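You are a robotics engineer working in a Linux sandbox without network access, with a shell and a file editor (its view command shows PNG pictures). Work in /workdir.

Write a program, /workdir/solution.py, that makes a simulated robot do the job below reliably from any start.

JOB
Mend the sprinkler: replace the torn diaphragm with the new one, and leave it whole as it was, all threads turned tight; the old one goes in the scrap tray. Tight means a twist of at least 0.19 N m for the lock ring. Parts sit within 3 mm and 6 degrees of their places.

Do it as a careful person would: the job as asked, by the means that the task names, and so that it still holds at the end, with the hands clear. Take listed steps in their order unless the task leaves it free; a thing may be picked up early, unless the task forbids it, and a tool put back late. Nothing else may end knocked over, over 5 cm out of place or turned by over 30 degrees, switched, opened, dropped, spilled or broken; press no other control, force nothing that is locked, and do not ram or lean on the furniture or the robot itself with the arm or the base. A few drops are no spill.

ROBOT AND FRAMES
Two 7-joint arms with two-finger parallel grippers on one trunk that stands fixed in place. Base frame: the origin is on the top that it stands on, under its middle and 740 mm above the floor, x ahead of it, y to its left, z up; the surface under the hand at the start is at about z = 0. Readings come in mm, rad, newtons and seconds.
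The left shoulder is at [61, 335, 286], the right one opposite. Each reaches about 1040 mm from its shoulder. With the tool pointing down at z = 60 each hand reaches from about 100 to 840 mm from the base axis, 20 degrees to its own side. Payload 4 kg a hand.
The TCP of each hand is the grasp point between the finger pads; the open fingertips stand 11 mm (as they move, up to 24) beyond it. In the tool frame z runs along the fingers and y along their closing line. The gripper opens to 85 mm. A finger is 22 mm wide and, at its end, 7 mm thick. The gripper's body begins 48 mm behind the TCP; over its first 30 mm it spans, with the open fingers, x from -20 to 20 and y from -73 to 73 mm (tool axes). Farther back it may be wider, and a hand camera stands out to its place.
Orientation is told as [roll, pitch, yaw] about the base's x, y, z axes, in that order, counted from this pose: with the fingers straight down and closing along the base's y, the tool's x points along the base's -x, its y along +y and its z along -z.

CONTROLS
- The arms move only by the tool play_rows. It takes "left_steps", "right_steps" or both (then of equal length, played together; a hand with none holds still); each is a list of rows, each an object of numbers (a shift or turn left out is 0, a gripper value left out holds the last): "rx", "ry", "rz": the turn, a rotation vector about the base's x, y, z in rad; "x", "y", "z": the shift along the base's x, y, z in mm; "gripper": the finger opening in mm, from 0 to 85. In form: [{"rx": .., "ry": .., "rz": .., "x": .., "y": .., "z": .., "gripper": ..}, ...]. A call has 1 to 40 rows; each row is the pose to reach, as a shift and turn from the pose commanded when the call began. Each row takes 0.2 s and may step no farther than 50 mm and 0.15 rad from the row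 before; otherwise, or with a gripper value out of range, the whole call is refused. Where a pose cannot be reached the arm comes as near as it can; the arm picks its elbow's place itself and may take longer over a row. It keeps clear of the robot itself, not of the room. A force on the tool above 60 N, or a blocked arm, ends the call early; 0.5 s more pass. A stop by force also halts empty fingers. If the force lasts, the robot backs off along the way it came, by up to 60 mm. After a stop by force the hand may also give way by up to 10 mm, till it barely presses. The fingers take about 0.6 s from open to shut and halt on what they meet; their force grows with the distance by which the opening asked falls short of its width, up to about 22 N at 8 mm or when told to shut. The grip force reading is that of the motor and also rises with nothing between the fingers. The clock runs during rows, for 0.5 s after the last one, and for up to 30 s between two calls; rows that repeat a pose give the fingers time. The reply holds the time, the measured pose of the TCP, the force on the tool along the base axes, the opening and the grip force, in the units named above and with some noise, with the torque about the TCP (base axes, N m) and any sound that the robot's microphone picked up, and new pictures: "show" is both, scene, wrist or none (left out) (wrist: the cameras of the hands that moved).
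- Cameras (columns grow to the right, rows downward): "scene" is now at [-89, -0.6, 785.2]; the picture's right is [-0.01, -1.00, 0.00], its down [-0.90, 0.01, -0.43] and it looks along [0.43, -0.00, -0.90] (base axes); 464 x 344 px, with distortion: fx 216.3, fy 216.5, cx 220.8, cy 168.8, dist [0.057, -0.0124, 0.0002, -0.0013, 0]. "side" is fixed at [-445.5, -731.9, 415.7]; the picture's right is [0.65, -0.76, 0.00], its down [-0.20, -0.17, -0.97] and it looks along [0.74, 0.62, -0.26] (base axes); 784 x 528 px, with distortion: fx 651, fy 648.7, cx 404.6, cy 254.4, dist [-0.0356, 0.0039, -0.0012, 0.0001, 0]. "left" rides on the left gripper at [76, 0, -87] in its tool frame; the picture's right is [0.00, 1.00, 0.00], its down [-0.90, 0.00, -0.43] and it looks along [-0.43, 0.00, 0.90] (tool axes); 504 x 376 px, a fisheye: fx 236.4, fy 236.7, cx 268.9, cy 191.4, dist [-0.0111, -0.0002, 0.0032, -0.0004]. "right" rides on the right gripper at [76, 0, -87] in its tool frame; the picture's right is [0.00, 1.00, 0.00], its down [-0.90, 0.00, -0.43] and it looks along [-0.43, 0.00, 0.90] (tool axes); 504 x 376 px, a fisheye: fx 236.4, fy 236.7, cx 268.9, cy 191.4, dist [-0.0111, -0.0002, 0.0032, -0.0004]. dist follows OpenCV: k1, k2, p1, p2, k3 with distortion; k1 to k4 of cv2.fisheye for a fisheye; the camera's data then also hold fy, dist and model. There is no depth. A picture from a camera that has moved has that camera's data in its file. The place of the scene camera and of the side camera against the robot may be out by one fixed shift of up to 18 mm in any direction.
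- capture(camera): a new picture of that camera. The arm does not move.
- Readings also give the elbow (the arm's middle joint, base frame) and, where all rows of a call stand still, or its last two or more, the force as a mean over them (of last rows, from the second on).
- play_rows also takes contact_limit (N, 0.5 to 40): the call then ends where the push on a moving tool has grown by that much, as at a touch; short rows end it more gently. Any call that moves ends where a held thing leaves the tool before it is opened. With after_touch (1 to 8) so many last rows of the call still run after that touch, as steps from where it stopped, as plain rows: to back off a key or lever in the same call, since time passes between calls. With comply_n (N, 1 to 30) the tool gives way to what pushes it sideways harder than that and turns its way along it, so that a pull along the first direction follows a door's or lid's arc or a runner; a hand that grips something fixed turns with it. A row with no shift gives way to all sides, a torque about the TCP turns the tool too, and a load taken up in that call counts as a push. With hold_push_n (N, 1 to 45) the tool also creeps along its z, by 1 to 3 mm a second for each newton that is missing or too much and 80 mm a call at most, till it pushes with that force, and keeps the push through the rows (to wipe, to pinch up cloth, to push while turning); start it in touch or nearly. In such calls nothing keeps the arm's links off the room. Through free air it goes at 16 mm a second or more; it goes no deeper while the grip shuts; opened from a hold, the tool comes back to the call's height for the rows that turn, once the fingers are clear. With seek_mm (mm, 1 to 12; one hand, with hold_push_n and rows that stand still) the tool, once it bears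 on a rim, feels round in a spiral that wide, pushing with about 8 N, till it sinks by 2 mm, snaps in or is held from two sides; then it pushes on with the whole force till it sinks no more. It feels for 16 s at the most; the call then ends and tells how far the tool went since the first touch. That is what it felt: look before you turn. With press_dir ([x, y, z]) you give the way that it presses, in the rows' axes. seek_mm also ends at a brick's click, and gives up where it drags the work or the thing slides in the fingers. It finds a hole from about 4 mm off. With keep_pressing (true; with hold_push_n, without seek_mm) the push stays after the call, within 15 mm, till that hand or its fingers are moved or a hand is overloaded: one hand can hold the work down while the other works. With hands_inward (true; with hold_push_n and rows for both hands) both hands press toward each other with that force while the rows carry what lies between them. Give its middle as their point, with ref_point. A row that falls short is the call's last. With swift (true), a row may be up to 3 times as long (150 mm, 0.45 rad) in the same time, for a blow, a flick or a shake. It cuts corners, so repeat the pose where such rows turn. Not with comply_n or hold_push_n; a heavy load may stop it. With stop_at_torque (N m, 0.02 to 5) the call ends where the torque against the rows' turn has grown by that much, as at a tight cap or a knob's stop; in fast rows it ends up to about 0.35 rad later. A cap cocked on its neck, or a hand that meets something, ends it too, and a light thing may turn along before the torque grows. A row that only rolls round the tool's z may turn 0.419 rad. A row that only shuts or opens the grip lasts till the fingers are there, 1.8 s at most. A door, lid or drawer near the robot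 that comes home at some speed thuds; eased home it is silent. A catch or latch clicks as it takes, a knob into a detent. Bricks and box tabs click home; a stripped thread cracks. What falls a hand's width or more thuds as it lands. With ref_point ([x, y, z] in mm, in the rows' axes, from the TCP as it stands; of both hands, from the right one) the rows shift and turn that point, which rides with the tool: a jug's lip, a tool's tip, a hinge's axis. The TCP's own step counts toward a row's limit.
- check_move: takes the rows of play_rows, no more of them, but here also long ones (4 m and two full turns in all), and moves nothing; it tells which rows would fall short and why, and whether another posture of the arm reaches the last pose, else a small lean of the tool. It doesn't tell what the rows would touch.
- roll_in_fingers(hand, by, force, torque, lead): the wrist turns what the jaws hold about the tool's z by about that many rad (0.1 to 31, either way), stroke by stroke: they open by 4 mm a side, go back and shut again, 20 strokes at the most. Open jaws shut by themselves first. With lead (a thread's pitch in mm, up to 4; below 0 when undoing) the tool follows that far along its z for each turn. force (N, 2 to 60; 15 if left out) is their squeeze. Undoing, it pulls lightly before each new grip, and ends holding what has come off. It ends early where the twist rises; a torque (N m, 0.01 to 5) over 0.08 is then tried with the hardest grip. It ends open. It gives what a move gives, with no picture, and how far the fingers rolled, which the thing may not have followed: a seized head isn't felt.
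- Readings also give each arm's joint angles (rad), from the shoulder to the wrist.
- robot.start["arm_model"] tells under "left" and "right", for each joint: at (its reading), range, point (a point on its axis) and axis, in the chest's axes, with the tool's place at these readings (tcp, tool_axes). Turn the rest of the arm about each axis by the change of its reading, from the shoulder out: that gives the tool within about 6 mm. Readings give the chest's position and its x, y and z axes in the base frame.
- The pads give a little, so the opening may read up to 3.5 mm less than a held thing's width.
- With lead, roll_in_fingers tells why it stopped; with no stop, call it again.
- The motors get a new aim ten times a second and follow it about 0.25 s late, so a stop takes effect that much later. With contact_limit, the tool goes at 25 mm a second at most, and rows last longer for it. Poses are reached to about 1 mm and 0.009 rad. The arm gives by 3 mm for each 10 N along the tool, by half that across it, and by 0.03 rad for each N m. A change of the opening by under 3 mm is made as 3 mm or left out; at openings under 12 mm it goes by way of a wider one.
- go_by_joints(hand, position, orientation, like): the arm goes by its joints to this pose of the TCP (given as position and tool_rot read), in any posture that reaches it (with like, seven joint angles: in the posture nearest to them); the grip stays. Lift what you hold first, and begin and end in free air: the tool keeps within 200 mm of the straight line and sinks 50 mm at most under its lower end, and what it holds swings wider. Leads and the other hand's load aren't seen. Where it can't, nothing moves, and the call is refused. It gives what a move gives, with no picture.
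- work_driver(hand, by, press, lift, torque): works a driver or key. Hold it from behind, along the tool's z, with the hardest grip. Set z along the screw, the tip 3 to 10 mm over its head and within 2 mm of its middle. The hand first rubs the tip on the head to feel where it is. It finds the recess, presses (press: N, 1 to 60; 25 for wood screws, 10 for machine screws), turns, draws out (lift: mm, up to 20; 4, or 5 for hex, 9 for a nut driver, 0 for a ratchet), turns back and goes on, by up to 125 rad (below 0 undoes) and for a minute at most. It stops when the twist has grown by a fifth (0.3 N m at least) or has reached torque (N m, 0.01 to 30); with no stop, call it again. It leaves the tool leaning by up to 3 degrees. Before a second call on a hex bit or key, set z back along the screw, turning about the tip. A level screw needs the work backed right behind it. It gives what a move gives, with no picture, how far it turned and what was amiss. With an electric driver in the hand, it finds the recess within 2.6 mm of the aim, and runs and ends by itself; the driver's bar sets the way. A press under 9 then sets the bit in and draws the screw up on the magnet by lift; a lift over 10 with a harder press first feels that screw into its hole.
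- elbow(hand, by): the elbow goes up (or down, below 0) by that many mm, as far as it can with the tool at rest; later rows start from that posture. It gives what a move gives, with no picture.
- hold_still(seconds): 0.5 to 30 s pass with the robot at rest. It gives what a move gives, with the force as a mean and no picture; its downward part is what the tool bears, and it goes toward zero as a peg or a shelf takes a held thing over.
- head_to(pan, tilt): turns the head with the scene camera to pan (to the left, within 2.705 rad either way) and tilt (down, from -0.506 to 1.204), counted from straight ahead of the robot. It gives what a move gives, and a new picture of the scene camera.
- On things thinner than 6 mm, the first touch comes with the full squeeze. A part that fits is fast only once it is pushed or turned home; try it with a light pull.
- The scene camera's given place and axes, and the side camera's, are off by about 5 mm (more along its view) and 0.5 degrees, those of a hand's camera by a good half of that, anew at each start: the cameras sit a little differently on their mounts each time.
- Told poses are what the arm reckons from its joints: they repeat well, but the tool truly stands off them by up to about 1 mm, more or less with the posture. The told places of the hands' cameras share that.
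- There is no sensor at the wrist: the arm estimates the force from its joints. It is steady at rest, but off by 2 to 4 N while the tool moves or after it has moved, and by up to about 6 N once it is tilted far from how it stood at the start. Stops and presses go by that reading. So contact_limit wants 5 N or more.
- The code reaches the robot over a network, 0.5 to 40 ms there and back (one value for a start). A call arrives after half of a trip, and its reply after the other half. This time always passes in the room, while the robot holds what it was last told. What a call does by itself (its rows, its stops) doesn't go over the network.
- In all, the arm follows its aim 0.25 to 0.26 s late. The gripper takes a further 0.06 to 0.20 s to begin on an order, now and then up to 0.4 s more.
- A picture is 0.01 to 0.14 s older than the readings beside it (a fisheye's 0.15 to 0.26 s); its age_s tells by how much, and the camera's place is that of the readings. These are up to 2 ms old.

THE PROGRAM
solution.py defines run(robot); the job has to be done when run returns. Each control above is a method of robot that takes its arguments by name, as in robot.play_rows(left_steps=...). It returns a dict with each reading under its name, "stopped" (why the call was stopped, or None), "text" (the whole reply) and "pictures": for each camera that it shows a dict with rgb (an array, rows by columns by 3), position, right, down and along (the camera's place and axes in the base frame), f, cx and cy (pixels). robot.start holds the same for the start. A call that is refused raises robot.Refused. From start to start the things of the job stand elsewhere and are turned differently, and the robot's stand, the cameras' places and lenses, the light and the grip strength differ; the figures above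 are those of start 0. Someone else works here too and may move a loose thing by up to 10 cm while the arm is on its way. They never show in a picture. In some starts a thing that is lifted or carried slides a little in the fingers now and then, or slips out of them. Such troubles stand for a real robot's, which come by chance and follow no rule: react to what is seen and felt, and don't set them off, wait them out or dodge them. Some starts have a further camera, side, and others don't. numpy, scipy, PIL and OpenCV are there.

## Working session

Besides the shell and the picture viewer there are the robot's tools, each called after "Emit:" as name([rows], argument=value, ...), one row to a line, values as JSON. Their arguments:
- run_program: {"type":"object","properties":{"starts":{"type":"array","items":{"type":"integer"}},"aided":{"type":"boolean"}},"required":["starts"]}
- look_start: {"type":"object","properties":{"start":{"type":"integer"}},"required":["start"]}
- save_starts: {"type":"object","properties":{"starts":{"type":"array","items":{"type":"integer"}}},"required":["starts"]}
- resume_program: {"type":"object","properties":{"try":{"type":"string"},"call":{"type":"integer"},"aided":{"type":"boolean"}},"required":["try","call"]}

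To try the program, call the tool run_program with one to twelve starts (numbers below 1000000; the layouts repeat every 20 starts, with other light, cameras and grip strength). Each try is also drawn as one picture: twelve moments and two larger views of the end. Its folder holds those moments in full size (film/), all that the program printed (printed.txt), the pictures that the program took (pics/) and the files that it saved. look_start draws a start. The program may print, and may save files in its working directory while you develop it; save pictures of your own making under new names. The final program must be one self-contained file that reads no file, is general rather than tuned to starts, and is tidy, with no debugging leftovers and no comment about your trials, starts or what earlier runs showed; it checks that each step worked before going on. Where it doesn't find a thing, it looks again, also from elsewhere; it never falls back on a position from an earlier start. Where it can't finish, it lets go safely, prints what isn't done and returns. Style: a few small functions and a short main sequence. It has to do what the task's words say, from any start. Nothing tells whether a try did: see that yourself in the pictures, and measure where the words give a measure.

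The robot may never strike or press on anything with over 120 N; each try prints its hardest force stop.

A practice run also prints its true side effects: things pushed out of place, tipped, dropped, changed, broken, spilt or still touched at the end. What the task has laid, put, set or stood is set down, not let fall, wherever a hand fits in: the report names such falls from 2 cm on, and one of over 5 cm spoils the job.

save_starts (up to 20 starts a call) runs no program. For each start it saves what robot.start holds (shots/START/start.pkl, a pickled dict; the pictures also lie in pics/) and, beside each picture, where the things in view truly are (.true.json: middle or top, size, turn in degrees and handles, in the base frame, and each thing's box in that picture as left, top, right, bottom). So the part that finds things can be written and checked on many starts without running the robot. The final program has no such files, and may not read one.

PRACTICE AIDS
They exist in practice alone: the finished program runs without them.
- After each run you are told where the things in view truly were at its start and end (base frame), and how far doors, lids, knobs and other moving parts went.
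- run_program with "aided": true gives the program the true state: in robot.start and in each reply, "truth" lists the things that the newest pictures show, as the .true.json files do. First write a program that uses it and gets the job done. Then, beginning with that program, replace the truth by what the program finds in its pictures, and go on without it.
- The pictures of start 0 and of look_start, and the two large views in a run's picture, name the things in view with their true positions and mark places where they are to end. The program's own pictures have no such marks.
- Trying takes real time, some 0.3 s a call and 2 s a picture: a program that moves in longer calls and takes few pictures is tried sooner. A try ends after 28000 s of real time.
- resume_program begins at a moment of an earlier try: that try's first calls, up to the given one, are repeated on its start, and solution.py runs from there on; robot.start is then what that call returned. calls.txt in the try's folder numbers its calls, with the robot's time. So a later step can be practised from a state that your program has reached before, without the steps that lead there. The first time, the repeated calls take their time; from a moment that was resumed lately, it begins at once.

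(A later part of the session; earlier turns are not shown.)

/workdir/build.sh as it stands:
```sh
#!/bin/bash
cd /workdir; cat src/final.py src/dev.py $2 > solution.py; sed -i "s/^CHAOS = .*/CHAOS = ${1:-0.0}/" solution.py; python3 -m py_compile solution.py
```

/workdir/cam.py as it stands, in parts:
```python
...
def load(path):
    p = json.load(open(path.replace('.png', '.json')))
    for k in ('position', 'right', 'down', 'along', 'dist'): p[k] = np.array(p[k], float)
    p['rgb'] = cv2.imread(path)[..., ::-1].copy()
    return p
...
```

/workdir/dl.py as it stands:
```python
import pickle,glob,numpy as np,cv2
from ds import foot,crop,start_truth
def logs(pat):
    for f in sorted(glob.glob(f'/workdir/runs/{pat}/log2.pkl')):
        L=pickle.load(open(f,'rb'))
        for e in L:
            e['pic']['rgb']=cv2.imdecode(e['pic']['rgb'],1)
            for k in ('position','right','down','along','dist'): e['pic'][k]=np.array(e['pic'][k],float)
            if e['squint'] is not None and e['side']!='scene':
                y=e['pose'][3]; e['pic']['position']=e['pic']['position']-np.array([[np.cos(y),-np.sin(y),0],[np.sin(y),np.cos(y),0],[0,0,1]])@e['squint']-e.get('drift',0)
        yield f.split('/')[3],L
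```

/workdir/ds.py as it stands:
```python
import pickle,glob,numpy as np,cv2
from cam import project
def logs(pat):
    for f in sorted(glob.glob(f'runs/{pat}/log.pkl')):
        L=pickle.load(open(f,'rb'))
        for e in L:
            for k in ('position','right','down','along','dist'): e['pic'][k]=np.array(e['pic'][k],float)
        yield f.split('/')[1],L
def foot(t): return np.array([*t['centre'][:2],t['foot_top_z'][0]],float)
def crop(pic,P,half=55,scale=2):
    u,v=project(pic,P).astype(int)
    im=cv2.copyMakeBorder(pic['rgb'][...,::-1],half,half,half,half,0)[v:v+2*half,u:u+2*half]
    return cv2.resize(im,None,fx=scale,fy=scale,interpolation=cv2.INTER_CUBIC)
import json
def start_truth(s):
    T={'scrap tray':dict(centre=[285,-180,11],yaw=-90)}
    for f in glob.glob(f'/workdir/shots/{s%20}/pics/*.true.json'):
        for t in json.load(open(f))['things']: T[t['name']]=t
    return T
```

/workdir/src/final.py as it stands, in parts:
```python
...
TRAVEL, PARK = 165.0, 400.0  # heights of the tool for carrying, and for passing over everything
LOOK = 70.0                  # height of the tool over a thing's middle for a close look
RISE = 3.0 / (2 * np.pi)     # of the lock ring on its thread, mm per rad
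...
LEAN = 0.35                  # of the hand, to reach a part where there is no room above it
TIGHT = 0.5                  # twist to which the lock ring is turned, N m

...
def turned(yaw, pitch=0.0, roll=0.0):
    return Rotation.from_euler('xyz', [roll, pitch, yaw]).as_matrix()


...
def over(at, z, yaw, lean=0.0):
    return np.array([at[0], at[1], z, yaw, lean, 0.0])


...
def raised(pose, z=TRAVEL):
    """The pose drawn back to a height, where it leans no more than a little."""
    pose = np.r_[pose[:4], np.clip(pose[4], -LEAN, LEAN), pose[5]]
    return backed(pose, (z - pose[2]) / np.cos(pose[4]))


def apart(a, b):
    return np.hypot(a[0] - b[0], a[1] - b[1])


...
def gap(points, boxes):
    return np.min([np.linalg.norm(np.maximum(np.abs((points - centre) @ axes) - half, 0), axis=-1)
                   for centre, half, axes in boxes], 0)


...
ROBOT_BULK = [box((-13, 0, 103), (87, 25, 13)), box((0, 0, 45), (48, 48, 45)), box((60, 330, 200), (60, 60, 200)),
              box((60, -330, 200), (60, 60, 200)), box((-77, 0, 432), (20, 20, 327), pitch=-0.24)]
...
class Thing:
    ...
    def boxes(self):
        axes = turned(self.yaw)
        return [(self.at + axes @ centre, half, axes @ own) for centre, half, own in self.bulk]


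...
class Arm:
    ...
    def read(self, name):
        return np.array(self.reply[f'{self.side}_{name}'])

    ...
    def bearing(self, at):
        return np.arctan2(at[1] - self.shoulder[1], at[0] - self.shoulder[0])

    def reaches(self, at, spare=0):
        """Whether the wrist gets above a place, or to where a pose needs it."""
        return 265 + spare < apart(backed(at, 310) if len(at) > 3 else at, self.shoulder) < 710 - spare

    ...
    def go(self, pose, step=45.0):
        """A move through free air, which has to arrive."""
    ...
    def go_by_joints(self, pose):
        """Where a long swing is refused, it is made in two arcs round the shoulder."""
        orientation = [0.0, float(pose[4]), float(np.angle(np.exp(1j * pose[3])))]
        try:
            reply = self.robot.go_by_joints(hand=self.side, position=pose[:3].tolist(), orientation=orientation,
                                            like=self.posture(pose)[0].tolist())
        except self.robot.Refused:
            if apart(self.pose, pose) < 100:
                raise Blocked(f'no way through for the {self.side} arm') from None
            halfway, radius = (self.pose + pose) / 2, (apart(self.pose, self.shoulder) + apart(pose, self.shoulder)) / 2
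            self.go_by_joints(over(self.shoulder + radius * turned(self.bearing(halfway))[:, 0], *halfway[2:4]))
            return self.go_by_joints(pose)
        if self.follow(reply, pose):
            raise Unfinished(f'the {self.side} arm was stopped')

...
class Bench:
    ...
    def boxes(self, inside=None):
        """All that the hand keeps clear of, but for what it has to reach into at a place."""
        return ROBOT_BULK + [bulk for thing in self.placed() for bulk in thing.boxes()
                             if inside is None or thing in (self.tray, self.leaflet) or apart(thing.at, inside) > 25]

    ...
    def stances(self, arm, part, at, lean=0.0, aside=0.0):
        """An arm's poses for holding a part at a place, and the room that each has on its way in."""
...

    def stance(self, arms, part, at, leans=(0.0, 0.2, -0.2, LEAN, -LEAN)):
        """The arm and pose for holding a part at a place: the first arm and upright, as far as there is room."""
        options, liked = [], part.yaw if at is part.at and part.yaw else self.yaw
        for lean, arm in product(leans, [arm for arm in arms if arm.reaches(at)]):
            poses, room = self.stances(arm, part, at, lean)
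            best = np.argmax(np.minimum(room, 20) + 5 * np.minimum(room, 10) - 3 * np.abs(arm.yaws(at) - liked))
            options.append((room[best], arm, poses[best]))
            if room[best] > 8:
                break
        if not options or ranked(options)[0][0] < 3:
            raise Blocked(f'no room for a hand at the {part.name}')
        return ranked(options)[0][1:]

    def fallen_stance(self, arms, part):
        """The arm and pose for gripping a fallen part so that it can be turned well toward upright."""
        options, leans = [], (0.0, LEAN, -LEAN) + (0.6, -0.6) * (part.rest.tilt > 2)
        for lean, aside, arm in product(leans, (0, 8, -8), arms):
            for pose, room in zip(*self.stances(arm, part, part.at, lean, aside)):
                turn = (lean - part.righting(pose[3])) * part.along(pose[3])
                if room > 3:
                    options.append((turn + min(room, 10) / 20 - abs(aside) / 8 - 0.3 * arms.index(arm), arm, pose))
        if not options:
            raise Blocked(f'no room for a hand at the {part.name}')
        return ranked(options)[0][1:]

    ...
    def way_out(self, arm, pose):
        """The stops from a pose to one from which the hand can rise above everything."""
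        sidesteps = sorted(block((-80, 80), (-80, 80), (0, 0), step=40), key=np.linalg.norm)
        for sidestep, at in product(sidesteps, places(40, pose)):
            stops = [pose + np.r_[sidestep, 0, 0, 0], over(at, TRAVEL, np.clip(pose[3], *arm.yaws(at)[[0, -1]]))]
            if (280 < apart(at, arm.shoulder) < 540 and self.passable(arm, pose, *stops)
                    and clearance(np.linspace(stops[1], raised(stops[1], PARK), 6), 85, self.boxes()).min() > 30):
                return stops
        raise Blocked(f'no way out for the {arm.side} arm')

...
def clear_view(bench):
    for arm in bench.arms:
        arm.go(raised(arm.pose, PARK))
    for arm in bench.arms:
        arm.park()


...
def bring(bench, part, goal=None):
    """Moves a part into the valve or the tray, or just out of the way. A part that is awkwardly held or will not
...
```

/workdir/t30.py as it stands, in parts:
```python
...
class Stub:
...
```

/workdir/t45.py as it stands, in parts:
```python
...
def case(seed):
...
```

View /tmp/a.png

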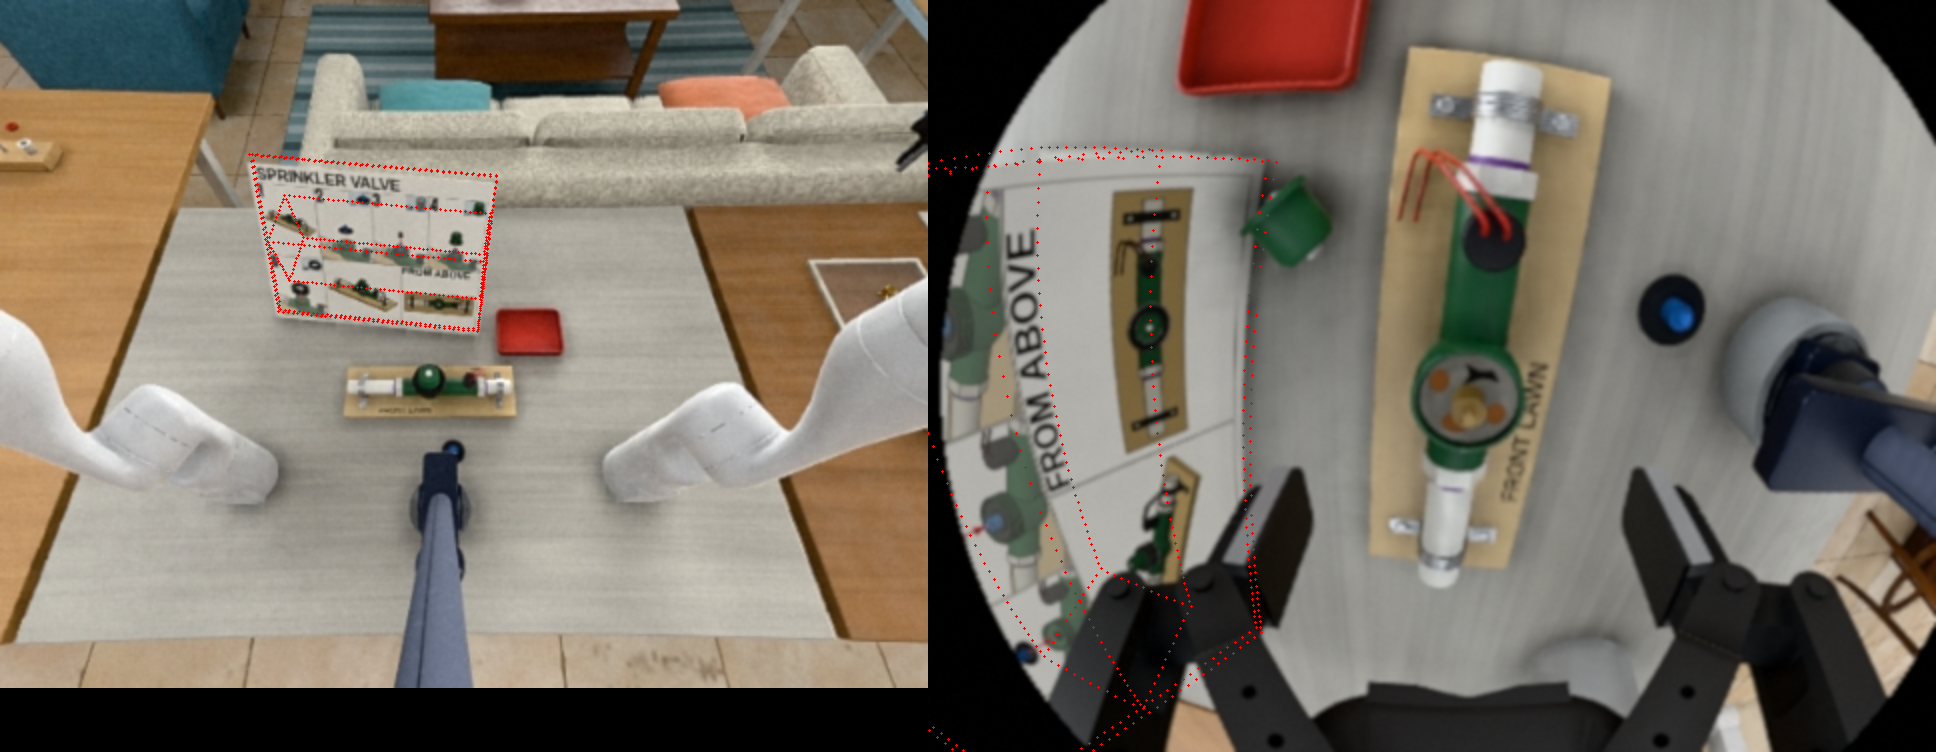

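```bash
cd /workdir && cat t44.py; echo ------; cat t45.py; echo -----; cat t10.py
```

```text
# planning after a fall: a part lies at a random place; can it be fetched and fitted?
import t30,collections
from t30 import *
def sg(bench,arm,part,pose):
    if getattr(part,'put',0): part.rest=part.rests[0]
t30.sight=sg
_lg=t30.let_go
def lg(b,arm,part,at): part.put=1; _lg(b,arm,part,at)
t30.let_go=lg; t30.check_below=lambda b,p:None
C=collections.Counter()
for seed in range(int(sys.argv[1]),int(sys.argv[2])):
    rng=np.random.default_rng(seed); st=seed%20
    r=Stub(); r.start=pickle.load(open(f'shots/{st}/start.pkl','rb')); T=start_truth(st); b=Bench(r); t30.out=out=[]; t0=time.time()
    for th,n in ((b.valve,'lock ring'),(b.tray,'scrap tray'),(b.leaflet,'leaflet')):
        th.at=np.r_[T[n]['centre'][:2],0.]; th.yaw=np.radians(T[n]['yaw'])
    b.overview=dict(over_pics[0],rgb=np.zeros((344,464,3),np.uint8)); clear_view(b)
    b.arms.sort(key=lambda arm: [not arm.reaches(p) for p in (b.valve.at,b.tray.at,np.r_[T['diaphragm']['centre'][:2],0])])
    arm,seat=b.arms[0],b.seat(b.ring); b.yaw=arm.yaws(seat).mean(); pose=b.stance([arm],b.ring,seat,[0.])[1]; b.yaw=pose[3]; b.travel(arm,pose)
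    spots=list(islice(b.spots(b.spring,[arm]),4)); part=[b.spring,b.spring,b.bonnet,b.ring,b.new][rng.integers(5)]
    while True:
        at=b.valve.at+rng.uniform()*(spots[rng.integers(4)]-b.valve.at)+np.r_[rng.normal(0,60,2),0]; at=b.floor(at)
        if gap(at[None]+[0,0,at[2]*0+12],[x for x in b.boxes() if x[1][2]!=6])[0]>part.radius and at[0]>-150: break
    part.at=at; part.rest=part.rests[1 if part is not b.ring else 0]; part.heading=rng.uniform(0,6.28)
    try:
        t30.bring(b,part,b.valve); b.withdraw(); res='ok'
    except Unfinished as e: res=str(e)
    C[res]+=1
    if res!='ok' or time.time()-t0>40: print(seed,part.name,at.astype(int),'%.1f'%part.heading,'gap %.0f'%gap(at[None]+[0,0,12],[x for x in b.boxes(at) if x[1][2]!=6])[0],res,'%.0fs'%(time.time()-t0),flush=True)
print(C)
------
import t30,collections
from t30 import *
def case(seed):
    rng=np.random.default_rng(seed); st=seed%20
    r=Stub(); r.start=pickle.load(open(f'shots/{st}/start.pkl','rb')); T=start_truth(st); b=Bench(r); t30.out=out=[]; t0=time.time()
    for th,n in ((b.valve,'lock ring'),(b.tray,'scrap tray'),(b.leaflet,'leaflet')):
        th.at=np.r_[T[n]['centre'][:2],0.]; th.yaw=np.radians(T[n]['yaw'])
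    b.overview=dict(over_pics[0],rgb=np.zeros((344,464,3),np.uint8)); clear_view(b)
    b.arms.sort(key=lambda arm: [not arm.reaches(p) for p in (b.valve.at,b.tray.at,np.r_[T['diaphragm']['centre'][:2],0])])
    arm,seat=b.arms[0],b.seat(b.ring); b.yaw=arm.yaws(seat).mean(); pose=b.stance([arm],b.ring,seat,[0.])[1]; b.yaw=pose[3]; b.travel(arm,pose)
    spots=list(islice(b.spots(b.spring,[arm]),4)); part=[b.spring,b.spring,b.bonnet,b.ring,b.new][rng.integers(5)]
    while True:
        at=b.valve.at+rng.uniform()*(spots[rng.integers(4)]-b.valve.at)+np.r_[rng.normal(0,60,2),0]; at=b.floor(at)
        if gap(at[None]+[0,0,at[2]*0+12],[x for x in b.boxes() if x[1][2]!=6])[0]>part.radius and at[0]>-150: break
    part.at=at; part.rest=part.rests[1 if part is not b.ring else 0]; part.heading=rng.uniform(0,6.28)
    return b,part
if __name__=='__main__':
  for seed in (0,2,12,22,23,30,34,38,50,60,71,94,95,98):
    b,p=case(seed); rel=(p.at-b.valve.at)@turned(b.valve.yaw); s='%d %s rel%s dleaf %.0f drobot %.0f'%(seed,p.name[:6],rel[:2].astype(int),gap(p.at[None]+[0,0,5],b.leaflet.boxes())[0],gap(p.at[None]+[0,0,5],ROBOT_BULK)[0])
    for extra in (24,12):
        p.opening=lambda at:p.rest.width+extra
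        s+=' | %d:'%extra+' '.join('%.0f'%max(b.stances(a,p,p.at,l*sg,x)[1].max() for a in b.arms for sg in(1,-1) for x in ((0,8,-8) if p.fallen else (0,))) for l in (0,.35,.6,.85))
    print(s,flush=True)
-----
# offline planning check with a stub robot
import pickle,sys,time,numpy as np
from ds import start_truth, logs
exec(open('src/final.py').read())
np.set_printoptions(precision=1,suppress=True,linewidth=200)
over_pics={int(n.split('start')[1]):L[0]['pic'] for n,L in logs('01[78]*')}
class Stub:
    class Refused(Exception): pass
def fake_follow(self,pose):
    self.pose=np.array(pose,float); self.reply=dict(self.reply); self.reply[self.side+'_position']=pose[:3]; return False
def mv(self,pose,step=45,**o):
    if 'contact_limit' in o and o['contact_limit']==6: pose=backed(pose,6)
    return fake_follow(self,pose)
Arm.move=mv; Arm.go_by_joints=lambda s,p: fake_follow(s,p)
def gr(s,o): s.reply=dict(s.reply); s.reply[s.side+'_width']=o
Arm.grip=gr; Arm.clasp=lambda s,w=None: gr(s,w or s.read('width'))
sight=lambda bench,arm,part,pose: part.at
tray_floor=lambda b,arm,part: b.tray.at+[0,0,4]
_route=Bench.route
def rt(s,arm,g):
    r=_route(s,arm,g)
    if len(r)>1: out.append('via%s'%r[0][[0,1,3]])
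    return r
Bench.route=rt
_lower=lower
def lower(b,arm,part,at,lean=0.):
    if at[2]<2: out.append('%s:%s%s%s'%(arm.side[0],part.name[:3],at[:2].astype(int).tolist(),' lean%.2f'%lean if lean else ''))
    return _lower(b,arm,part,at,lean)
import os
_ap=approach
def approach(b,part,arms): # CROSS
    arm,poses=_ap(b,part,arms)
    if not in_valve(part.at): out.append('x%.1f'%abs(poses[0][3]-poses[-1][3]))
    return arm,poses
def tipmap(b):
    arm=b.arms[0]; keep=b.new.at; b.new.at=None
    for lean in (0.95,-0.75):
        out.append('\n   %.2f:'%lean+' '.join('%d'%(b.stances(arm,b.new,at,lean)[1]>8).sum() for at in islice(b.spots(b.new,[arm]),12)))
    b.new.at=keep
for st in map(int,sys.argv[1:] or range(20)):
    r=Stub(); r.start=pickle.load(open(f'shots/{st}/start.pkl','rb')); T=start_truth(st); b=Bench(r); out=[]; t0=time.time()
    for th,n in ((b.valve,'lock ring'),(b.tray,'scrap tray'),(b.leaflet,'leaflet'),(b.new,'diaphragm')):
        th.at=np.r_[T[n]['centre'][:2],0.]; th.yaw=np.radians(T[n]['yaw']) if th is not b.new else 0
    b.overview=over_pics.get(st) or dict(over_pics[0],rgb=np.zeros((344,464,3),np.uint8))
    try:
        clear_view(b)
        b.arms.sort(key=lambda arm: [not arm.reaches(thing.at) for thing in b.placed() if thing is not b.leaflet])
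        arm,seat=b.arms[0],b.seat(b.ring); b.yaw=arm.yaws(seat).mean(); b.yaw=b.stance([arm],b.ring,seat,[0.])[1][3]
        out.append('%s %s'%(arm.side,np.array(b.swing(arm,b.ring,seat,b.yaw))-b.yaw))
        for p in b.parts[:-1]: p.at=b.seat(p)
        for a in ((b.ring,),(b.bonnet,),(b.spring,),(b.torn,b.tray),(b.new,b.valve),(b.spring,b.valve),(b.bonnet,b.valve),(b.ring,b.valve)):
            bring(b,*a)
            if a[0] is b.torn and os.environ.get('TIP'): tipmap(b); break
        b.withdraw()
    except Unfinished as e: out.append('FAIL %s'%e)
    print(st,*out,'%.0fs'%(time.time()-t0))
```

```bash
cd /workdir && cat > t47.py <<'EOF'
from t45 import *
a,bb=int(sys.argv[1]),int(sys.argv[2])
for seed in range(a,bb):
    b,p=case(seed)
    def room(leans,extra=24,asides=(0,8,-8),up=0):
        p.opening=lambda at:p.rest.width+extra; h=p.rest.hold; p.rest.hold=h+up; best=0
        for l in leans:
            for x in (asides if p.fallen else (0,)):
                for arm in b.arms:
                    best=max(best,b.stances(arm,p,p.at,l,x)[1].max())
                    if best>8: p.rest.hold=h; return best
        p.rest.hold=h; return best
    base=((0,.35,-.35)+(.6,-.6)*(p.rest.tilt>2)) if p.fallen else (0,.2,-.2,.35,-.35)
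    r0=room(base)
    if r0>3: continue
    rel=(p.at-b.valve.at)@turned(b.valve.yaw)
    print(seed,p.name[:6],p.at.astype(int),'rel',rel[:2].astype(int),'dleaf %.0f drob %.0f dtray %.0f'%(gap(p.at[None]+[0,0,5],b.leaflet.boxes())[0],gap(p.at[None]+[0,0,5],ROBOT_BULK)[0],gap(p.at[None]+[0,0,5],b.tray.boxes())[0]),
      '| l.2 %.0f'%room(base+(.18,-.18)),'l.6 %.0f'%room(base+(.18,-.18,.5,-.5,.65,-.65)),'op14 %.0f'%room(base,14),'up6 %.0f'%room(base,up=6),'all %.0f'%room(base+(.18,-.18,.5,-.5,.65,-.65),14),flush=True)
EOF
(timeout 560 python3 t47.py 0 100 > /tmp/o1 2>&1 &) ; timeout 560 python3 t47.py 100 200 > /tmp/o2 2>&1; sleep 5; cat /tmp/o1 /tmp/o2
```

```text
2 new di [212 114   0] rel [-94  52] dleaf 140 drob 177 dtray 231 | l.2 0 l.6 0 op14 0 up6 8 all 0
12 lock r [150 -50   0] rel [ 70 -59] dleaf 178 drob 102 dtray 149 | l.2 0 l.6 0 op14 0 up6 0 all 0
22 lock r [105 -33   0] rel [ 53 -54] dleaf 246 drob 58 dtray 153 | l.2 0 l.6 0 op14 0 up6 0 all 0
23 spring [ 442 -163    0] rel [-22 203] dleaf 26 drob 339 dtray 160 | l.2 0 l.6 0 op14 0 up6 0 all 0
30 spring [297 160  12] rel [-90  37] dleaf 178 drob 208 dtray 229 | l.2 0 l.6 0 op14 4 up6 3 all 5
34 spring [519 148   0] rel [-28 259] dleaf 15 drob 417 dtray 184 | l.2 0 l.6 0 op14 0 up6 0 all 0
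38 spring [ 273 -107    0] rel [ 77 163] dleaf 13 drob 223 dtray 57 | l.2 0 l.6 0 op14 0 up6 0 all 0
50 lock r [320 100   0] rel [-30  60] dleaf 158 drob 263 dtray 166 | l.2 0 l.6 0 op14 0 up6 0 all 0
60 spring [215 -59   0] rel [79 55] dleaf 47 drob 168 dtray 58 | l.2 0 l.6 0 op14 0 up6 5 all 0
71 new di [216 156   0] rel [-36  56] dleaf 163 drob 149 dtray 189 | l.2 0 l.6 3 op14 0 up6 8 all 3
108 spring [317 -58   0] rel [128  57] dleaf 158 drob 260 dtray 19 | l.2 0 l.6 0 op14 0 up6 5 all 3
121 spring [311  31   0] rel [88 51] dleaf 201 drob 252 dtray 52 | l.2 0 l.6 6 op14 0 up6 5 all 6
123 spring [367  93   0] rel [ 52 -53] dleaf 203 drob 304 dtray 153 | l.2 0 l.6 6 op14 0 up6 5 all 6
127 bonnet [212  38   0] rel [31 52] dleaf 157 drob 163 dtray 132 | l.2 0 l.6 4 op14 0 up6 0 all 4
128 lock r [316 138   0] rel [-68  56] dleaf 177 drob 236 dtray 205 | l.2 0 l.6 0 op14 0 up6 0 all 0
146 new di [92 46  0] rel [ 73 -67] dleaf 238 drob 44 dtray 156 | l.2 0 l.6 0 op14 0 up6 0 all 0
151 lock r [224 107   0] rel [12 64] dleaf 162 drob 186 dtray 140 | l.2 0 l.6 0 op14 0 up6 3 all 0
160 spring [296 -28   0] rel [ 48 136] dleaf 19 drob 238 dtray 87 | l.2 0 l.6 0 op14 0 up6 0 all 0
```

```bash
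cd /workdir && pgrep -af "t47" ; tail -3 /tmp/o1 /tmp/o2 | cut -c1-150; cat runs/047_start198/trace.txt | cut -c1-400; python3 - <<'EOF'
import pickle,numpy as np
np.set_printoptions(precision=2,suppress=True,linewidth=200)
for s in range(20):
    st=pickle.load(open(f'shots/{s}/start.pkl','rb'))
    print(s,np.array(st['left_position']),np.array(st['right_position']),'j6',st['left_joint angles'][5],st['right_joint angles'][5], np.array(st['left_tool_rot'])[2])
print(np.array(st['arm_model']['left']['range']).T)
EOF
```

```text
   1.5 NOTE play_rows ['left hand out of reach, approached as far as the arm can: row 3 (row 3: joint 6 at its end (1 is at the shoulder); short by 13.0 mm and 0.0 rad)']
   1.5 leave 
   1.5 END cpu 0 valve None squint [array([0., 0., 0.]), array([0., 0., 0.])] left
0 [535.5  91.6 274.3] [ 536.4 -477.9  275.4] j6 1.415 1.414 0.0
1 [493.9 385.7 353.1] [ 361.2 -105.5  368.6] j6 1.548 1.496 0.0
2 [542.9  24.7 291. ] [ 409.6 -357.3  327.1] j6 1.524 1.613 0.0
3 [398.8 228.8 287. ] [ 439.2 -136.1  333.2] j6 1.468 1.442 0.0
4 [382.3 255.8 306. ] [374.7 -37.3 344.4] j6 1.279 1.456 0.002
5 [496.6 219.9 276.6] [ 353.2 -130.   375.4] j6 1.335 1.51 0.0
6 [448.2 306.5 363.9] [376.  -10.4 322.9] j6 1.583 1.408 0.0
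7 [499.4 214.8 300.3] [ 424.5 -177.1  307.8] j6 1.459 1.34 0.0
8 [464.9 281.1 287.7] [ 498.8 -214.6  294.6] j6 1.431 1.408 -0.002
9 [417.  194.3 299.9] [ 430.2 -161.7  290.8] j6 1.288 1.297 0.0
10 [430.9 163.1 302.7] [ 433.7 -153.   310.9] j6 1.318 1.363 0.002
11 [384.1 253.5 347.4] [365.7 -88.7 350.6] j6 1.606 1.449 0.002
12 [361.4 104.7 371. ] [ 408.5 -211.   364.3] j6 1.503 1.492 0.0
13 [463.5 283.7 283.2] [366.  -86.6 381. ] j6 1.274 1.545 0.0
14 [443.3 315.2 313.9] [452.8 -81.  305.5] j6 1.47 1.381 0.0
15 [396.  233.8 363.8] [455.9 -60.1 373.2] j6 1.482 1.604 0.002
16 [455.6  57.5 383.3] [ 420.6 -344.7  277.9] j6 1.641 1.531 0.0
17 [422.  597.1 291. ] [375.3  24.6 319.2] j6 1.321 1.428 0.002
18 [454.6 -67.8 383.5] [ 404.  -526.4  280.4] j6 1.799 1.246 -0.001
19 [352.7 130.3 373.8] [ 438.9 -136.1  307.1] j6 1.503 1.365 0.0
[[-3.05 -2.2  -3.05  0.03 -3.05 -2.04 -3.05]
 [ 3.05  2.2   3.05  2.53  3.05  2.04  3.05]]tail: option used in invalid context -- 3
```

```bash
cd /workdir && python3 - <<'EOF'
import json,glob,re
t=open('runs/047_start198/calls.txt').read(); print(t[:600])
for f in sorted(glob.glob('runs/047_start198/pics/000_*.json')):
    d=json.load(open(f)); print(f, {k:d[k] for k in ('position',) if k in d})
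EOF
ls runs/047_start198
```

```text
1 1.5 s play_rows

runs/047_start198/pics/000_left.json {'position': [466.3, -42.3, 378.1]}
runs/047_start198/pics/000_right.json {'position': [342.0, -510.5, 375.0]}
runs/047_start198/pics/000_scene.json {'position': [-120.4, -52.3, 781.2]}
runs/047_start198/pics/000_side.json {'position': [881.7, -563.7, 492.6]}
calls.txt
film
film.png
log2.pkl
pics
printed.txt
solution.py
trace.txt
```

Emit:
save_starts(starts=[198])

```text
shots/198: start.pkl, pics/000_scene.true.json, pics/000_right.true.json, pics/000_left.true.json, pics/000_side.true.json
```

```bash
cd /workdir && python3 - <<'EOF'
import pickle,numpy as np
np.set_printoptions(precision=2,suppress=True,linewidth=200)
for s in (18,198):
    st=pickle.load(open(f'shots/{s}/start.pkl','rb'))
    for a in ('left','right'): print(s,a,np.array(st[a+'_position']),np.array(st[a+'_joint angles']),np.array(st[a+'_elbow']))
from ds import start_truth
print(start_truth(18)['leaflet'])
EOF
grep -n "out of reach" runs/0[34]*/trace.txt | awk '$2<5' | cut -c1-260 | head
```

```text
18 left [454.6 -67.8 383.5] [ 0.81  0.65  0.07  0.69 -0.04  1.8   2.38] [238.9 149.9 621.1]
18 right [ 404.  -526.4  280.4] [-0.03  0.26  0.63  1.69 -0.16  1.25 -2.44] [ 172.2 -340.   691.2]
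198 left [541.6 -42.1 292. ] [ 0.68  0.78  0.06  0.75 -0.04  1.62  2.51] [292.9 150.1 586. ]
198 right [ 418.4 -511.   288.2] [ 0.02  0.27  0.63  1.66 -0.16  1.27 -2.49] [ 175.  -334.9  690.9]
{'name': 'leaflet', 'centre': [320.0, 86.0, 133.0], 'size': [420.0, 193.0, 265.0], 'yaw': -94.0, 'tilt': 0, 'foot_top_z': [0.0, 265.0], 'box': [194, 5, 521, 145]}
runs/047_start198/trace.txt:1:   1.5 NOTE play_rows ['left hand out of reach, approached as far as the arm can: row 3 (row 3: joint 6 at its end (1 is at the shoulder); short by 13.0 mm and 0.0 rad)']
```

```bash
cd /workdir && cp src/final.py src/final_v3.py && python3 - <<'EOF'
p='src/final.py'; s=open(p).read()
def rep(a,b):
    global s
    assert s.count(a)==1,a
    s=s.replace(a,b)
rep("""    def reaches(self, at, spare=0):
""","""    def toward(self, at, distance):
        \"\"\"The point at a distance from the shoulder, on the bearing of a place.\"\"\"
        return self.shoulder + distance * turned(self.bearing(at))[:, 0]

    def reaches(self, at, spare=0):
""")
rep("over(self.shoulder + radius * turned(self.bearing(halfway))[:, 0], *halfway[2:4])","over(self.toward(halfway, radius), *halfway[2:4])")
rep("""        arm.go(raised(arm.pose, PARK))
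    for arm in bench.arms:
""","""        arm.go(over(arm.toward(arm.pose, min(apart(arm.pose, arm.shoulder), HIGH_REACH)), PARK, arm.pose[3]))
    for arm in bench.arms:
""")
rep("""LOOK = 70.0  ""","""HIGH_REACH = 540.0           # how far from the shoulder the hand gets up to that second height
LOOK = 70.0  """)
rep("280 < apart(at, arm.shoulder) < 540 and","280 < apart(at, arm.shoulder) < HIGH_REACH and")
rep("""TIGHT = 0.5 ""","""LEANS = 0.0, 0.2, -0.2, LEAN, -LEAN
TIGHT = 0.5 """)
rep("leans=(0.0, 0.2, -0.2, LEAN, -LEAN)","leans=LEANS")
rep("[], (0.0, LEAN, -LEAN) + (0.6, -0.6)","[], LEANS + (0.6, -0.6)")
open(p,'w').write(s)
EOF
awk 'length>120' src/final.py; cat > t48.py <<'EOF'
import t30
from t30 import *
from dl import logs
def sg(bench,arm,part,pose):
    if getattr(part,'put',0): part.rest=part.rests[0]
t30.sight=sg
_lg=t30.let_go
def lg(b,arm,part,at): part.put=1; _lg(b,arm,part,at)
t30.let_go=lg; t30.check_below=lambda b,p:None
L=dict(logs('047_start192'))['047_start192']; e=L[9]
r=Stub(); r.start=pickle.load(open('shots/12/start.pkl','rb')); b=Bench(r); t30.out=out=[]
for t,v in zip((b.valve,b.tray,b.leaflet),e['parts']['things']): t.at,t.yaw=v
for p in b.parts: p.at=e['parts'][p.name]
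b.overview=L[0]['pic']; clear_view(b); b.yaw=1.71
s=b.bonnet; s.at=np.array([308,-43,0.]); s.rest=s.rests[1]; s.heading=2.36
print(b.fallen_stance(b.arms,s))
t30.bring(b,s,b.valve); print(out)
EOF
timeout 300 python3 t48.py; ./build.sh
```

```text
(<t30.Arm object at 0x7f288dfcfa10>, array([304.4, -42.7,  26.6,   3.1,   0.2,   0. ]))
['l:bon[100, -120] lean-0.44', 'via[200.  -80.    0.5]', 'via[  80.  -120.     1.1]']
```

Emit:
run_program(starts=[198,192], aided=true)

```text
start 198: the program ran to its end; ended at 2012 s after 1023 calls; force stops 0; side effects: none; picture: runs/049_start198/film.png
truly, at the start (base frame, mm): diaphragm middle [-5.0, -208.0, 11.0], turned -109.0 degrees; valve bonnet middle [110.0, -30.0, 80.0], turned -90.0 degrees; lock ring middle [110.0, -30.0, 60.0], turned -90.0 degrees; valve scrap top [235.0, -230.0, 4.0], turned -90.0 degrees; leaflet middle [320.0, 86.0, 133.0], turned -94.0 degrees; scrap tray middle [235.0, -230.0, 11.0], turned -90.0 degrees
truly, at the end (base frame, mm): diaphragm middle [110.0, -30.0, 69.0], turned 87.0 degrees; valve spring middle [-83.0, -88.0, 8.0], turned -136.0 degrees; valve bonnet middle [460.0, -180.0, 19.0], turned -84.0 degrees; lock ring middle [360.0, -220.0, 10.0], turned 125.0 degrees; torn diaphragm middle [235.0, -230.0, 15.0], turned -91.0 degrees; valve scrap top [235.0, -230.0, 4.0], turned -90.0 degrees
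Stopped: the spring is nowhere to be seen and reached. Not done: fit the spring; fit the bonnet; screw the lock ring tight

start 192: the program ran to its end; ended at 790 s after 461 calls; force stops 0; side effects: none; picture: runs/049_start192/film.png
truly, at the start (base frame, mm): diaphragm middle [96.0, -23.0, 11.0], turned -164.0 degrees; valve bonnet middle [210.0, 20.0, 80.0], turned -90.0 degrees; lock ring middle [210.0, 20.0, 60.0], turned -90.0 degrees; valve scrap top [335.0, -180.0, 4.0], turned -90.0 degrees; leaflet middle [449.0, 121.0, 133.0], turned -96.0 degrees; scrap tray middle [335.0, -180.0, 11.0], turned -90.0 degrees
truly, at the end (base frame, mm): diaphragm middle [210.0, 20.0, 69.0], turned 16.0 degrees; valve bonnet middle [210.0, 20.0, 80.0], turned -91.0 degrees; lock ring middle [210.0, 20.0, 60.0], turned 39.0 degrees; torn diaphragm middle [335.0, -181.0, 15.0], turned -96.0 degrees; valve scrap top [335.0, -180.0, 4.0], turned -90.0 degrees
```

```bash
cd /workdir && python3 tr.py 049_start198 | cut -c1-200 | tail -32; echo; python3 tr.py 049_start192 187 420| cut -c1-200 | head -30
```

```text
  301.3 = fit 0.81 [0.23 -140.66 0.] P9 #191 spr[0, -140, 0]
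301.3 bring torn diaphragm scrap tray
313.6 = take (left,0.00)
  328.6 lower ft diaphragm [ 235.61 -229.38 4. ] -> 2.70
  331.8 = fit 0.79 [234.82 -228.95 4.] P11 #216 torn[235, -230, 4]
331.8 bring new diaphragm valve
  349.6 = fit 0.83 [-4.94 -207.31 0.] P12 #225 dia[-5, -208, 0]
359.7 = take (left,0.00)
  375.6 lower eft diaphragm [110.01 -29.85 58. ] -> 0.90
  378.7 = fit 0.71 [109.14 -29.77 58.] P13 #245 dia[110, -30, 58]
378.7 bring spring valve
  388.3 = fit 0.10 [1.72 -155.47 0.] P14 #252 spr[-83, -88, 0]
388.3 !! take Lost
  739.2 = fit 0.30 [590.66 -282.98 0.] P34 #415 -
  739.2 hunt 19 views 0.55 last ['0.48'] 0.48,[601.72 -290.9 0.],0.00,tilt0)  P34 #415 -
  888.1 = fit 0.36 [577.75 46.48 0.] P40 #473 -
  895.3 = fit 0.39 [577.66 53.25 0.] P41 #480 -
  901.0 = fit 0.39 [577.63 48.35 0.] P42 #487 -
  939.9 = fit 0.70 [109.54 -29.63 58.] P43 #500 -
  979.4 = fit 0.35 [577.65 55.11 0.] P44 #514 -
979.4 !! take Lost
  1158.2 = fit 0.35 [590.15 222.51 0.] P55 #609 -
  1163.8 = fit 0.54 [578.24 215.89 0.] P56 #616 -
  1171.0 = fit 0.42 [577.06 216.16 0.] P57 #623 -
  1210.7 = fit 0.69 [109.43 -29.31 58.] P58 #636 -
  1210.7 hunt 10 views 0.53 last ['0.53'] 0.53,[393.89 -220.87 0.],0.00,tilt0)  P58 #636 -
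  1250.8 = fit 0.37 [577.04 230.96 0.] P59 #650 -
  1256.4 = fit 0.47 [576.95 221.03 0.] P60 #657 -
  1262.2 = fit 0.49 [576.33 218.95 0.] P61 #664 -
1267.9 !! take Lost
  1999.0 hunt 40 views 0.53 last ['0.18'] 0.18,[396.89 -424.05 0.],0.00,tilt0)  P101 #1017 spr[-83, -88, 0]
1999.0 !! bring Unfinished the spring is nowhere to be seen and reached

  187.4 = fit 0.84 [200.43 -240.87 0.] P7 #91 rin[199, -240, 0]
187.4 bring bonnet
200.2 = take (left,0.00)
  210.3 lower left [ 100. -120. 0.] 0.00 -> -0.20
  213.6 = fit 0.85 [100.68 -119.35 0.] P8 #110 bon[100, -119, 0]
213.6 bring spring
225.2 = take (left,0.00)
  237.9 lower left [300. 80. 0.] 0.00 -> -0.80
  241.8 = fit 0.85 [299.84 81.16 0.] P9 #129 spr[299, 80, 0]
241.8 bring torn diaphragm scrap tray
255.8 = take (left,0.00)
  269.7 lower ft diaphragm [ 335.54 -181.09 4. ] -> 0.00
  272.9 = fit 0.78 [335.95 -179.68 4.] P11 #154 torn[335, -181, 4]
272.9 bring new diaphragm valve
  300.4 = fit 0.84 [97.17 -23.51 0.] P12 #168 dia[96, -23, 0]
307.3 = take (right,0.35)
  322.1 lower ht diaphragm [ 460. -180. 0.] 0.35 -> -0.26
  325.6 = fit 0.86 [461.48 -178.06 0.] P13 #184 dia[461, -180, 0]
  347.3 = fit 0.86 [461.91 -179.49 0.] P14 #198 dia[461, -180, 0]
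359.6 = take (left,0.00)
  370.0 lower left diaphragm [210.39 20. 58. ] -> 2.50
  383.0 lower ft diaphragm [ 460. -180. 0.] 0.00 -> 2.30
  387.0 = fit 0.87 [459.55 -178.53 0.] P15 #224 dia[459, -179, 0]
  395.6 = fit 0.88 [459.2 -179.38 0.] P16 #231 dia[459, -179, 0]
408.1 = take (left,0.00)
```

View /workdir/runs/049_start198/film.png

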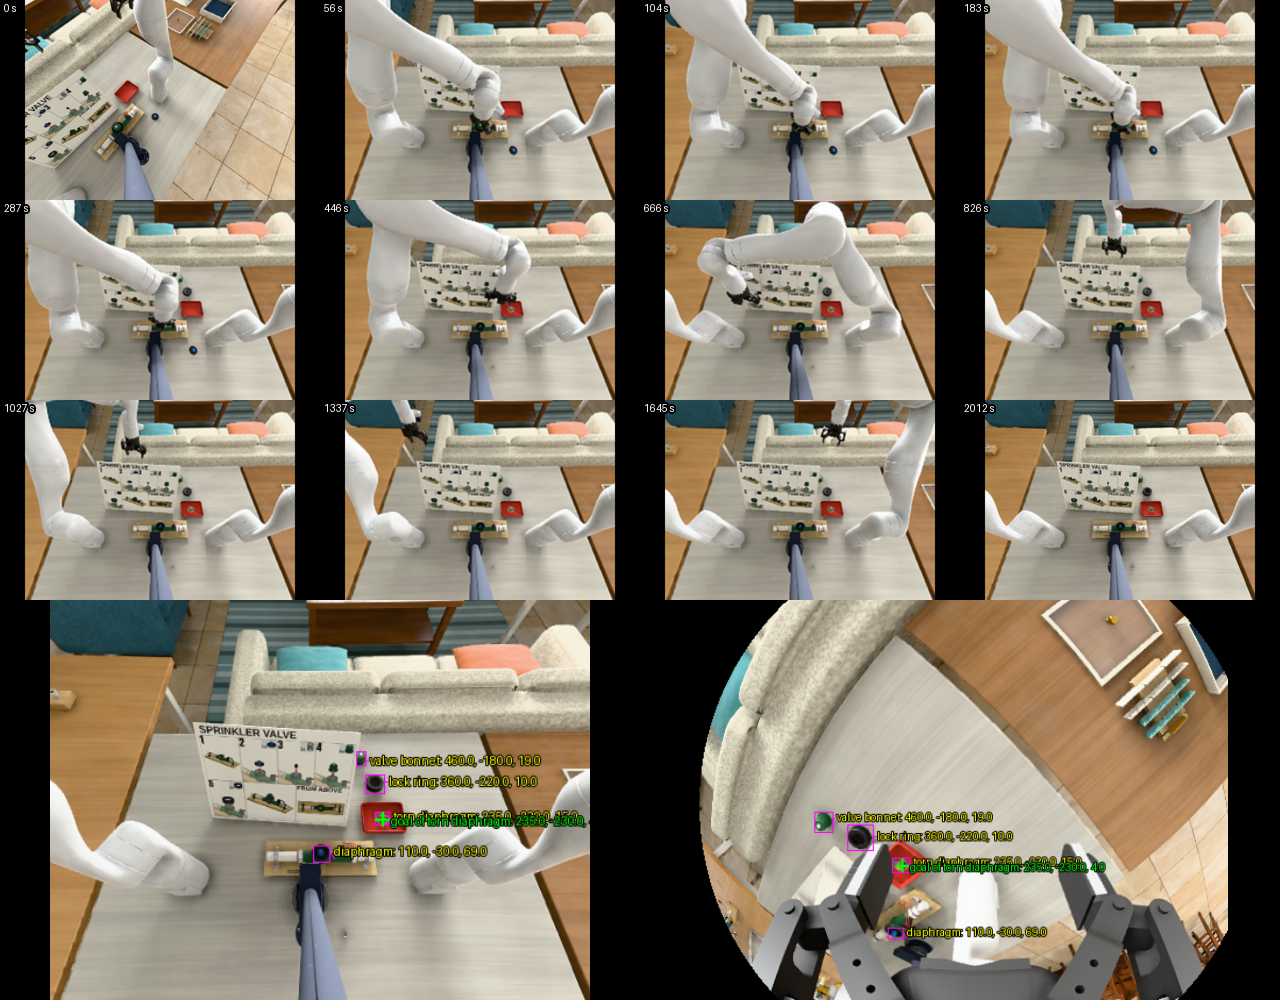

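```bash
cd /workdir && awk '$1>378 && $1<560' runs/049_start198/trace.txt | cut -c1-210 | head -50; python3 - <<'EOF'
from t43 import *
L=dict(logs('049_start198'))['049_start198']
ims=[cv2.resize(L[i]['pic']['rgb'][...,::-1],None,fx=1.5,fy=1.5) for i in (14,15)]
cv2.imwrite('/tmp/a.png',np.hstack(ims)); print([L[i]['pose'] for i in range(14,22)])
EOF
```

```text
 378.7       PIC 13 #245 left dia[110, -30, 58] spr[0, -140, 0] bon[460, -180, 0] rin[360, -220, 0] torn[235, -230, 4] tra[235, -230, 0]
 378.7       = fit 0.71 [109.14 -29.77  58.  ] 
 378.7 bring  spring valve
 378.7   take  spring (left,right)
 378.7     = swing (0.69,2.79)
 385.3     POSTURE 0.48 [ 1.17  0.72 -0.9   1.6   0.6   1.13  0.23] [ 1.43  0.58 -0.42  1.61  0.27  1.02  0.52] left
 386.4     sight  left spring [   0.23 -140.66   27.      0.69    0.      0.  ]
 388.3       PIC 14 #252 left dia[110, -30, 58] spr[-83, -88, 0] bon[460, -180, 0] rin[360, -220, 0] torn[235, -230, 4] tra[235, -230, 0]
 388.3       = fit 0.10 [   1.72 -155.47    0.  ] 
 388.3     !! sight Lost 
 388.3   !! take Lost 
 388.3   hunt  spring
 395.6     POSTURE 0.53 [ 1.79  0.53  0.15  1.64 -0.09  0.98 -1.42] [ 1.45  0.57 -0.38  1.61  0.24  1.01 -1.7 ] left
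 397.9     PIC 15 #258 left dia[110, -30, 58] spr[-83, -88, 0] bon[460, -180, 0] rin[360, -220, 0] torn[235, -230, 4] tra[235, -230, 0]
 397.9     = best (0.49,[  58.13 -181.31    0.  ],0.00,tilt0) (0.48,[  58.13 -181.31    0.  ],0.00,tilt0)
 407.9     PIC 16 #264 left dia[110, -30, 58] spr[-83, -88, 0] bon[460, -180, 0] rin[360, -220, 0] torn[235, -230, 4] tra[235, -230, 0]
 407.9     = best (0.55,[  58.2 -182.2    0. ],0.00,tilt0) (0.52,[  58.41 -179.31    0.  ],0.00,tilt0)
 418.4     PIC 17 #270 left dia[110, -30, 58] spr[-83, -88, 0] bon[460, -180, 0] rin[360, -220, 0] torn[235, -230, 4] tra[235, -230, 0]
 418.4     = best (0.49,[ 205.55 -109.71    0.  ],0.00,tilt0) (0.47,[ 205.54 -109.69    0.  ],0.00,tilt0)
 429.0     PIC 18 #276 left dia[110, -30, 58] bon[460, -180, 0] rin[360, -220, 0] torn[235, -230, 4] tra[235, -230, 0]
 429.0     = best (0.50,[ 206.05 -106.74    0.  ],0.00,tilt0) (0.44,[165.35 105.79   0.  ],0.00,tilt0)
 439.5     PIC 19 #282 left dia[110, -30, 58] spr[-83, -88, 0] bon[460, -180, 0] rin[360, -220, 0] torn[235, -230, 4] tra[235, -230, 0]
 439.5     = best (0.46,[170.24 -82.17   0.  ],0.00,tilt0) (0.40,[ 169.6  -178.78    0.  ],0.00,tilt0)
 450.4     PIC 20 #288 left dia[110, -30, 58] spr[-83, -88, 0] bon[460, -180, 0] rin[360, -220, 0] torn[235, -230, 4] tra[235, -230, 0]
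 450.4     = best (0.43,[ 249.38 -125.4     0.  ],0.00,tilt0) (0.42,[ 163.93 -176.4     0.  ],0.00,tilt0)
 461.6     PIC 21 #294 left dia[110, -30, 58] spr[-83, -88, 0] bon[460, -180, 0] rin[360, -220, 0] torn[235, -230, 4] tra[235, -230, 0]
 461.6     = best (0.44,[169.98 -71.02   0.  ],0.00,tilt0) (0.40,[169.53  30.91   0.  ],0.00,tilt0)
 461.6     = way_out ([  0.   120.   165.     2.89   0.     0.  ],[ 40.   120.   165.     2.89   0.     0.  ])
 468.2     = way_out ([213.33   0.   165.     2.91   0.     0.  ],[200.     0.   165.     2.91   0.     0.  ])
 489.7     PIC 22 #307 right dia[110, -30, 58] spr[-83, -88, 0] bon[460, -180, 0] rin[360, -220, 0] torn[235, -230, 4]
 489.7     = best (0.39,[74.18 55.31 12.  ],0.00,tilt0) (0.39,[74.78  1.85 12.  ],0.00,tilt0)
 499.9     PIC 23 #313 right dia[110, -30, 58] spr[-83, -88, 0] bon[460, -180, 0] rin[360, -220, 0] torn[235, -230, 4] tra[235, -230, 0]
 499.9     = best (0.42,[225.57 138.38   0.  ],0.00,tilt0) (0.42,[225.55 138.08   0.  ],0.00,tilt0)
 499.9     = way_out ([ 213.33 -360.    165.      2.84    0.      0.  ],[ 200.   -160.    165.      2.84    0.      0.  ])
 507.5     = way_out ([106.67 120.   165.     2.96   0.     0.  ],[120.   120.   165.     2.96   0.     0.  ])
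 532.6     PIC 24 #326 left dia[110, -30, 58] spr[-83, -88, 0] bon[460, -180, 0] rin[360, -220, 0] torn[235, -230, 4] tra[235, -230, 0]
 532.6     = best (0.33,[ 200.05 -283.38    4.  ],0.00,tilt0) (0.28,[ 154.92 -314.26    0.  ],0.00,tilt0)
 544.1     PIC 25 #332 left dia[110, -30, 58] bon[460, -180, 0] rin[360, -220, 0] torn[235, -230, 4] tra[235, -230, 0]
 544.1     = best (0.47,[ 351.06 -132.8     0.  ],0.00,tilt0) (0.31,[ 274.56 -247.3     4.  ],0.00,tilt0)
 544.1     = way_out ([213.33 120.   165.     2.88   0.     0.  ],[200.   120.   165.     2.88   0.     0.  ])
 551.0     = way_out ([ 320.  -240.   165.     2.9    0.     0. ],[ 160.  -160.   165.     2.9    0.     0. ])
[array([   0.23, -140.66,   78.  ,    0.69,    0.  ,    0.  ]), array([   0.23, -140.66,  165.  ,    2.94,    0.  ,    0.  ]), array([   0.  , -120.  ,  165.  ,    2.94,    0.  ,    0.  ]), array([ 106.67, -120.  ,  165.  ,    2.87,    0.  ,    0.  ]), array([106.67,   0.  , 165.  ,   2.91,   0.  ,   0.  ]), array([ 213.33, -120.  ,  165.  ,    2.95,    0.  ,    0.  ]), array([ 213.33, -240.  ,  165.  ,    2.88,    0.  ,    0.  ]), array([213.33,   0.  , 165.  ,   2.91,   0.  ,   0.  ])]
```

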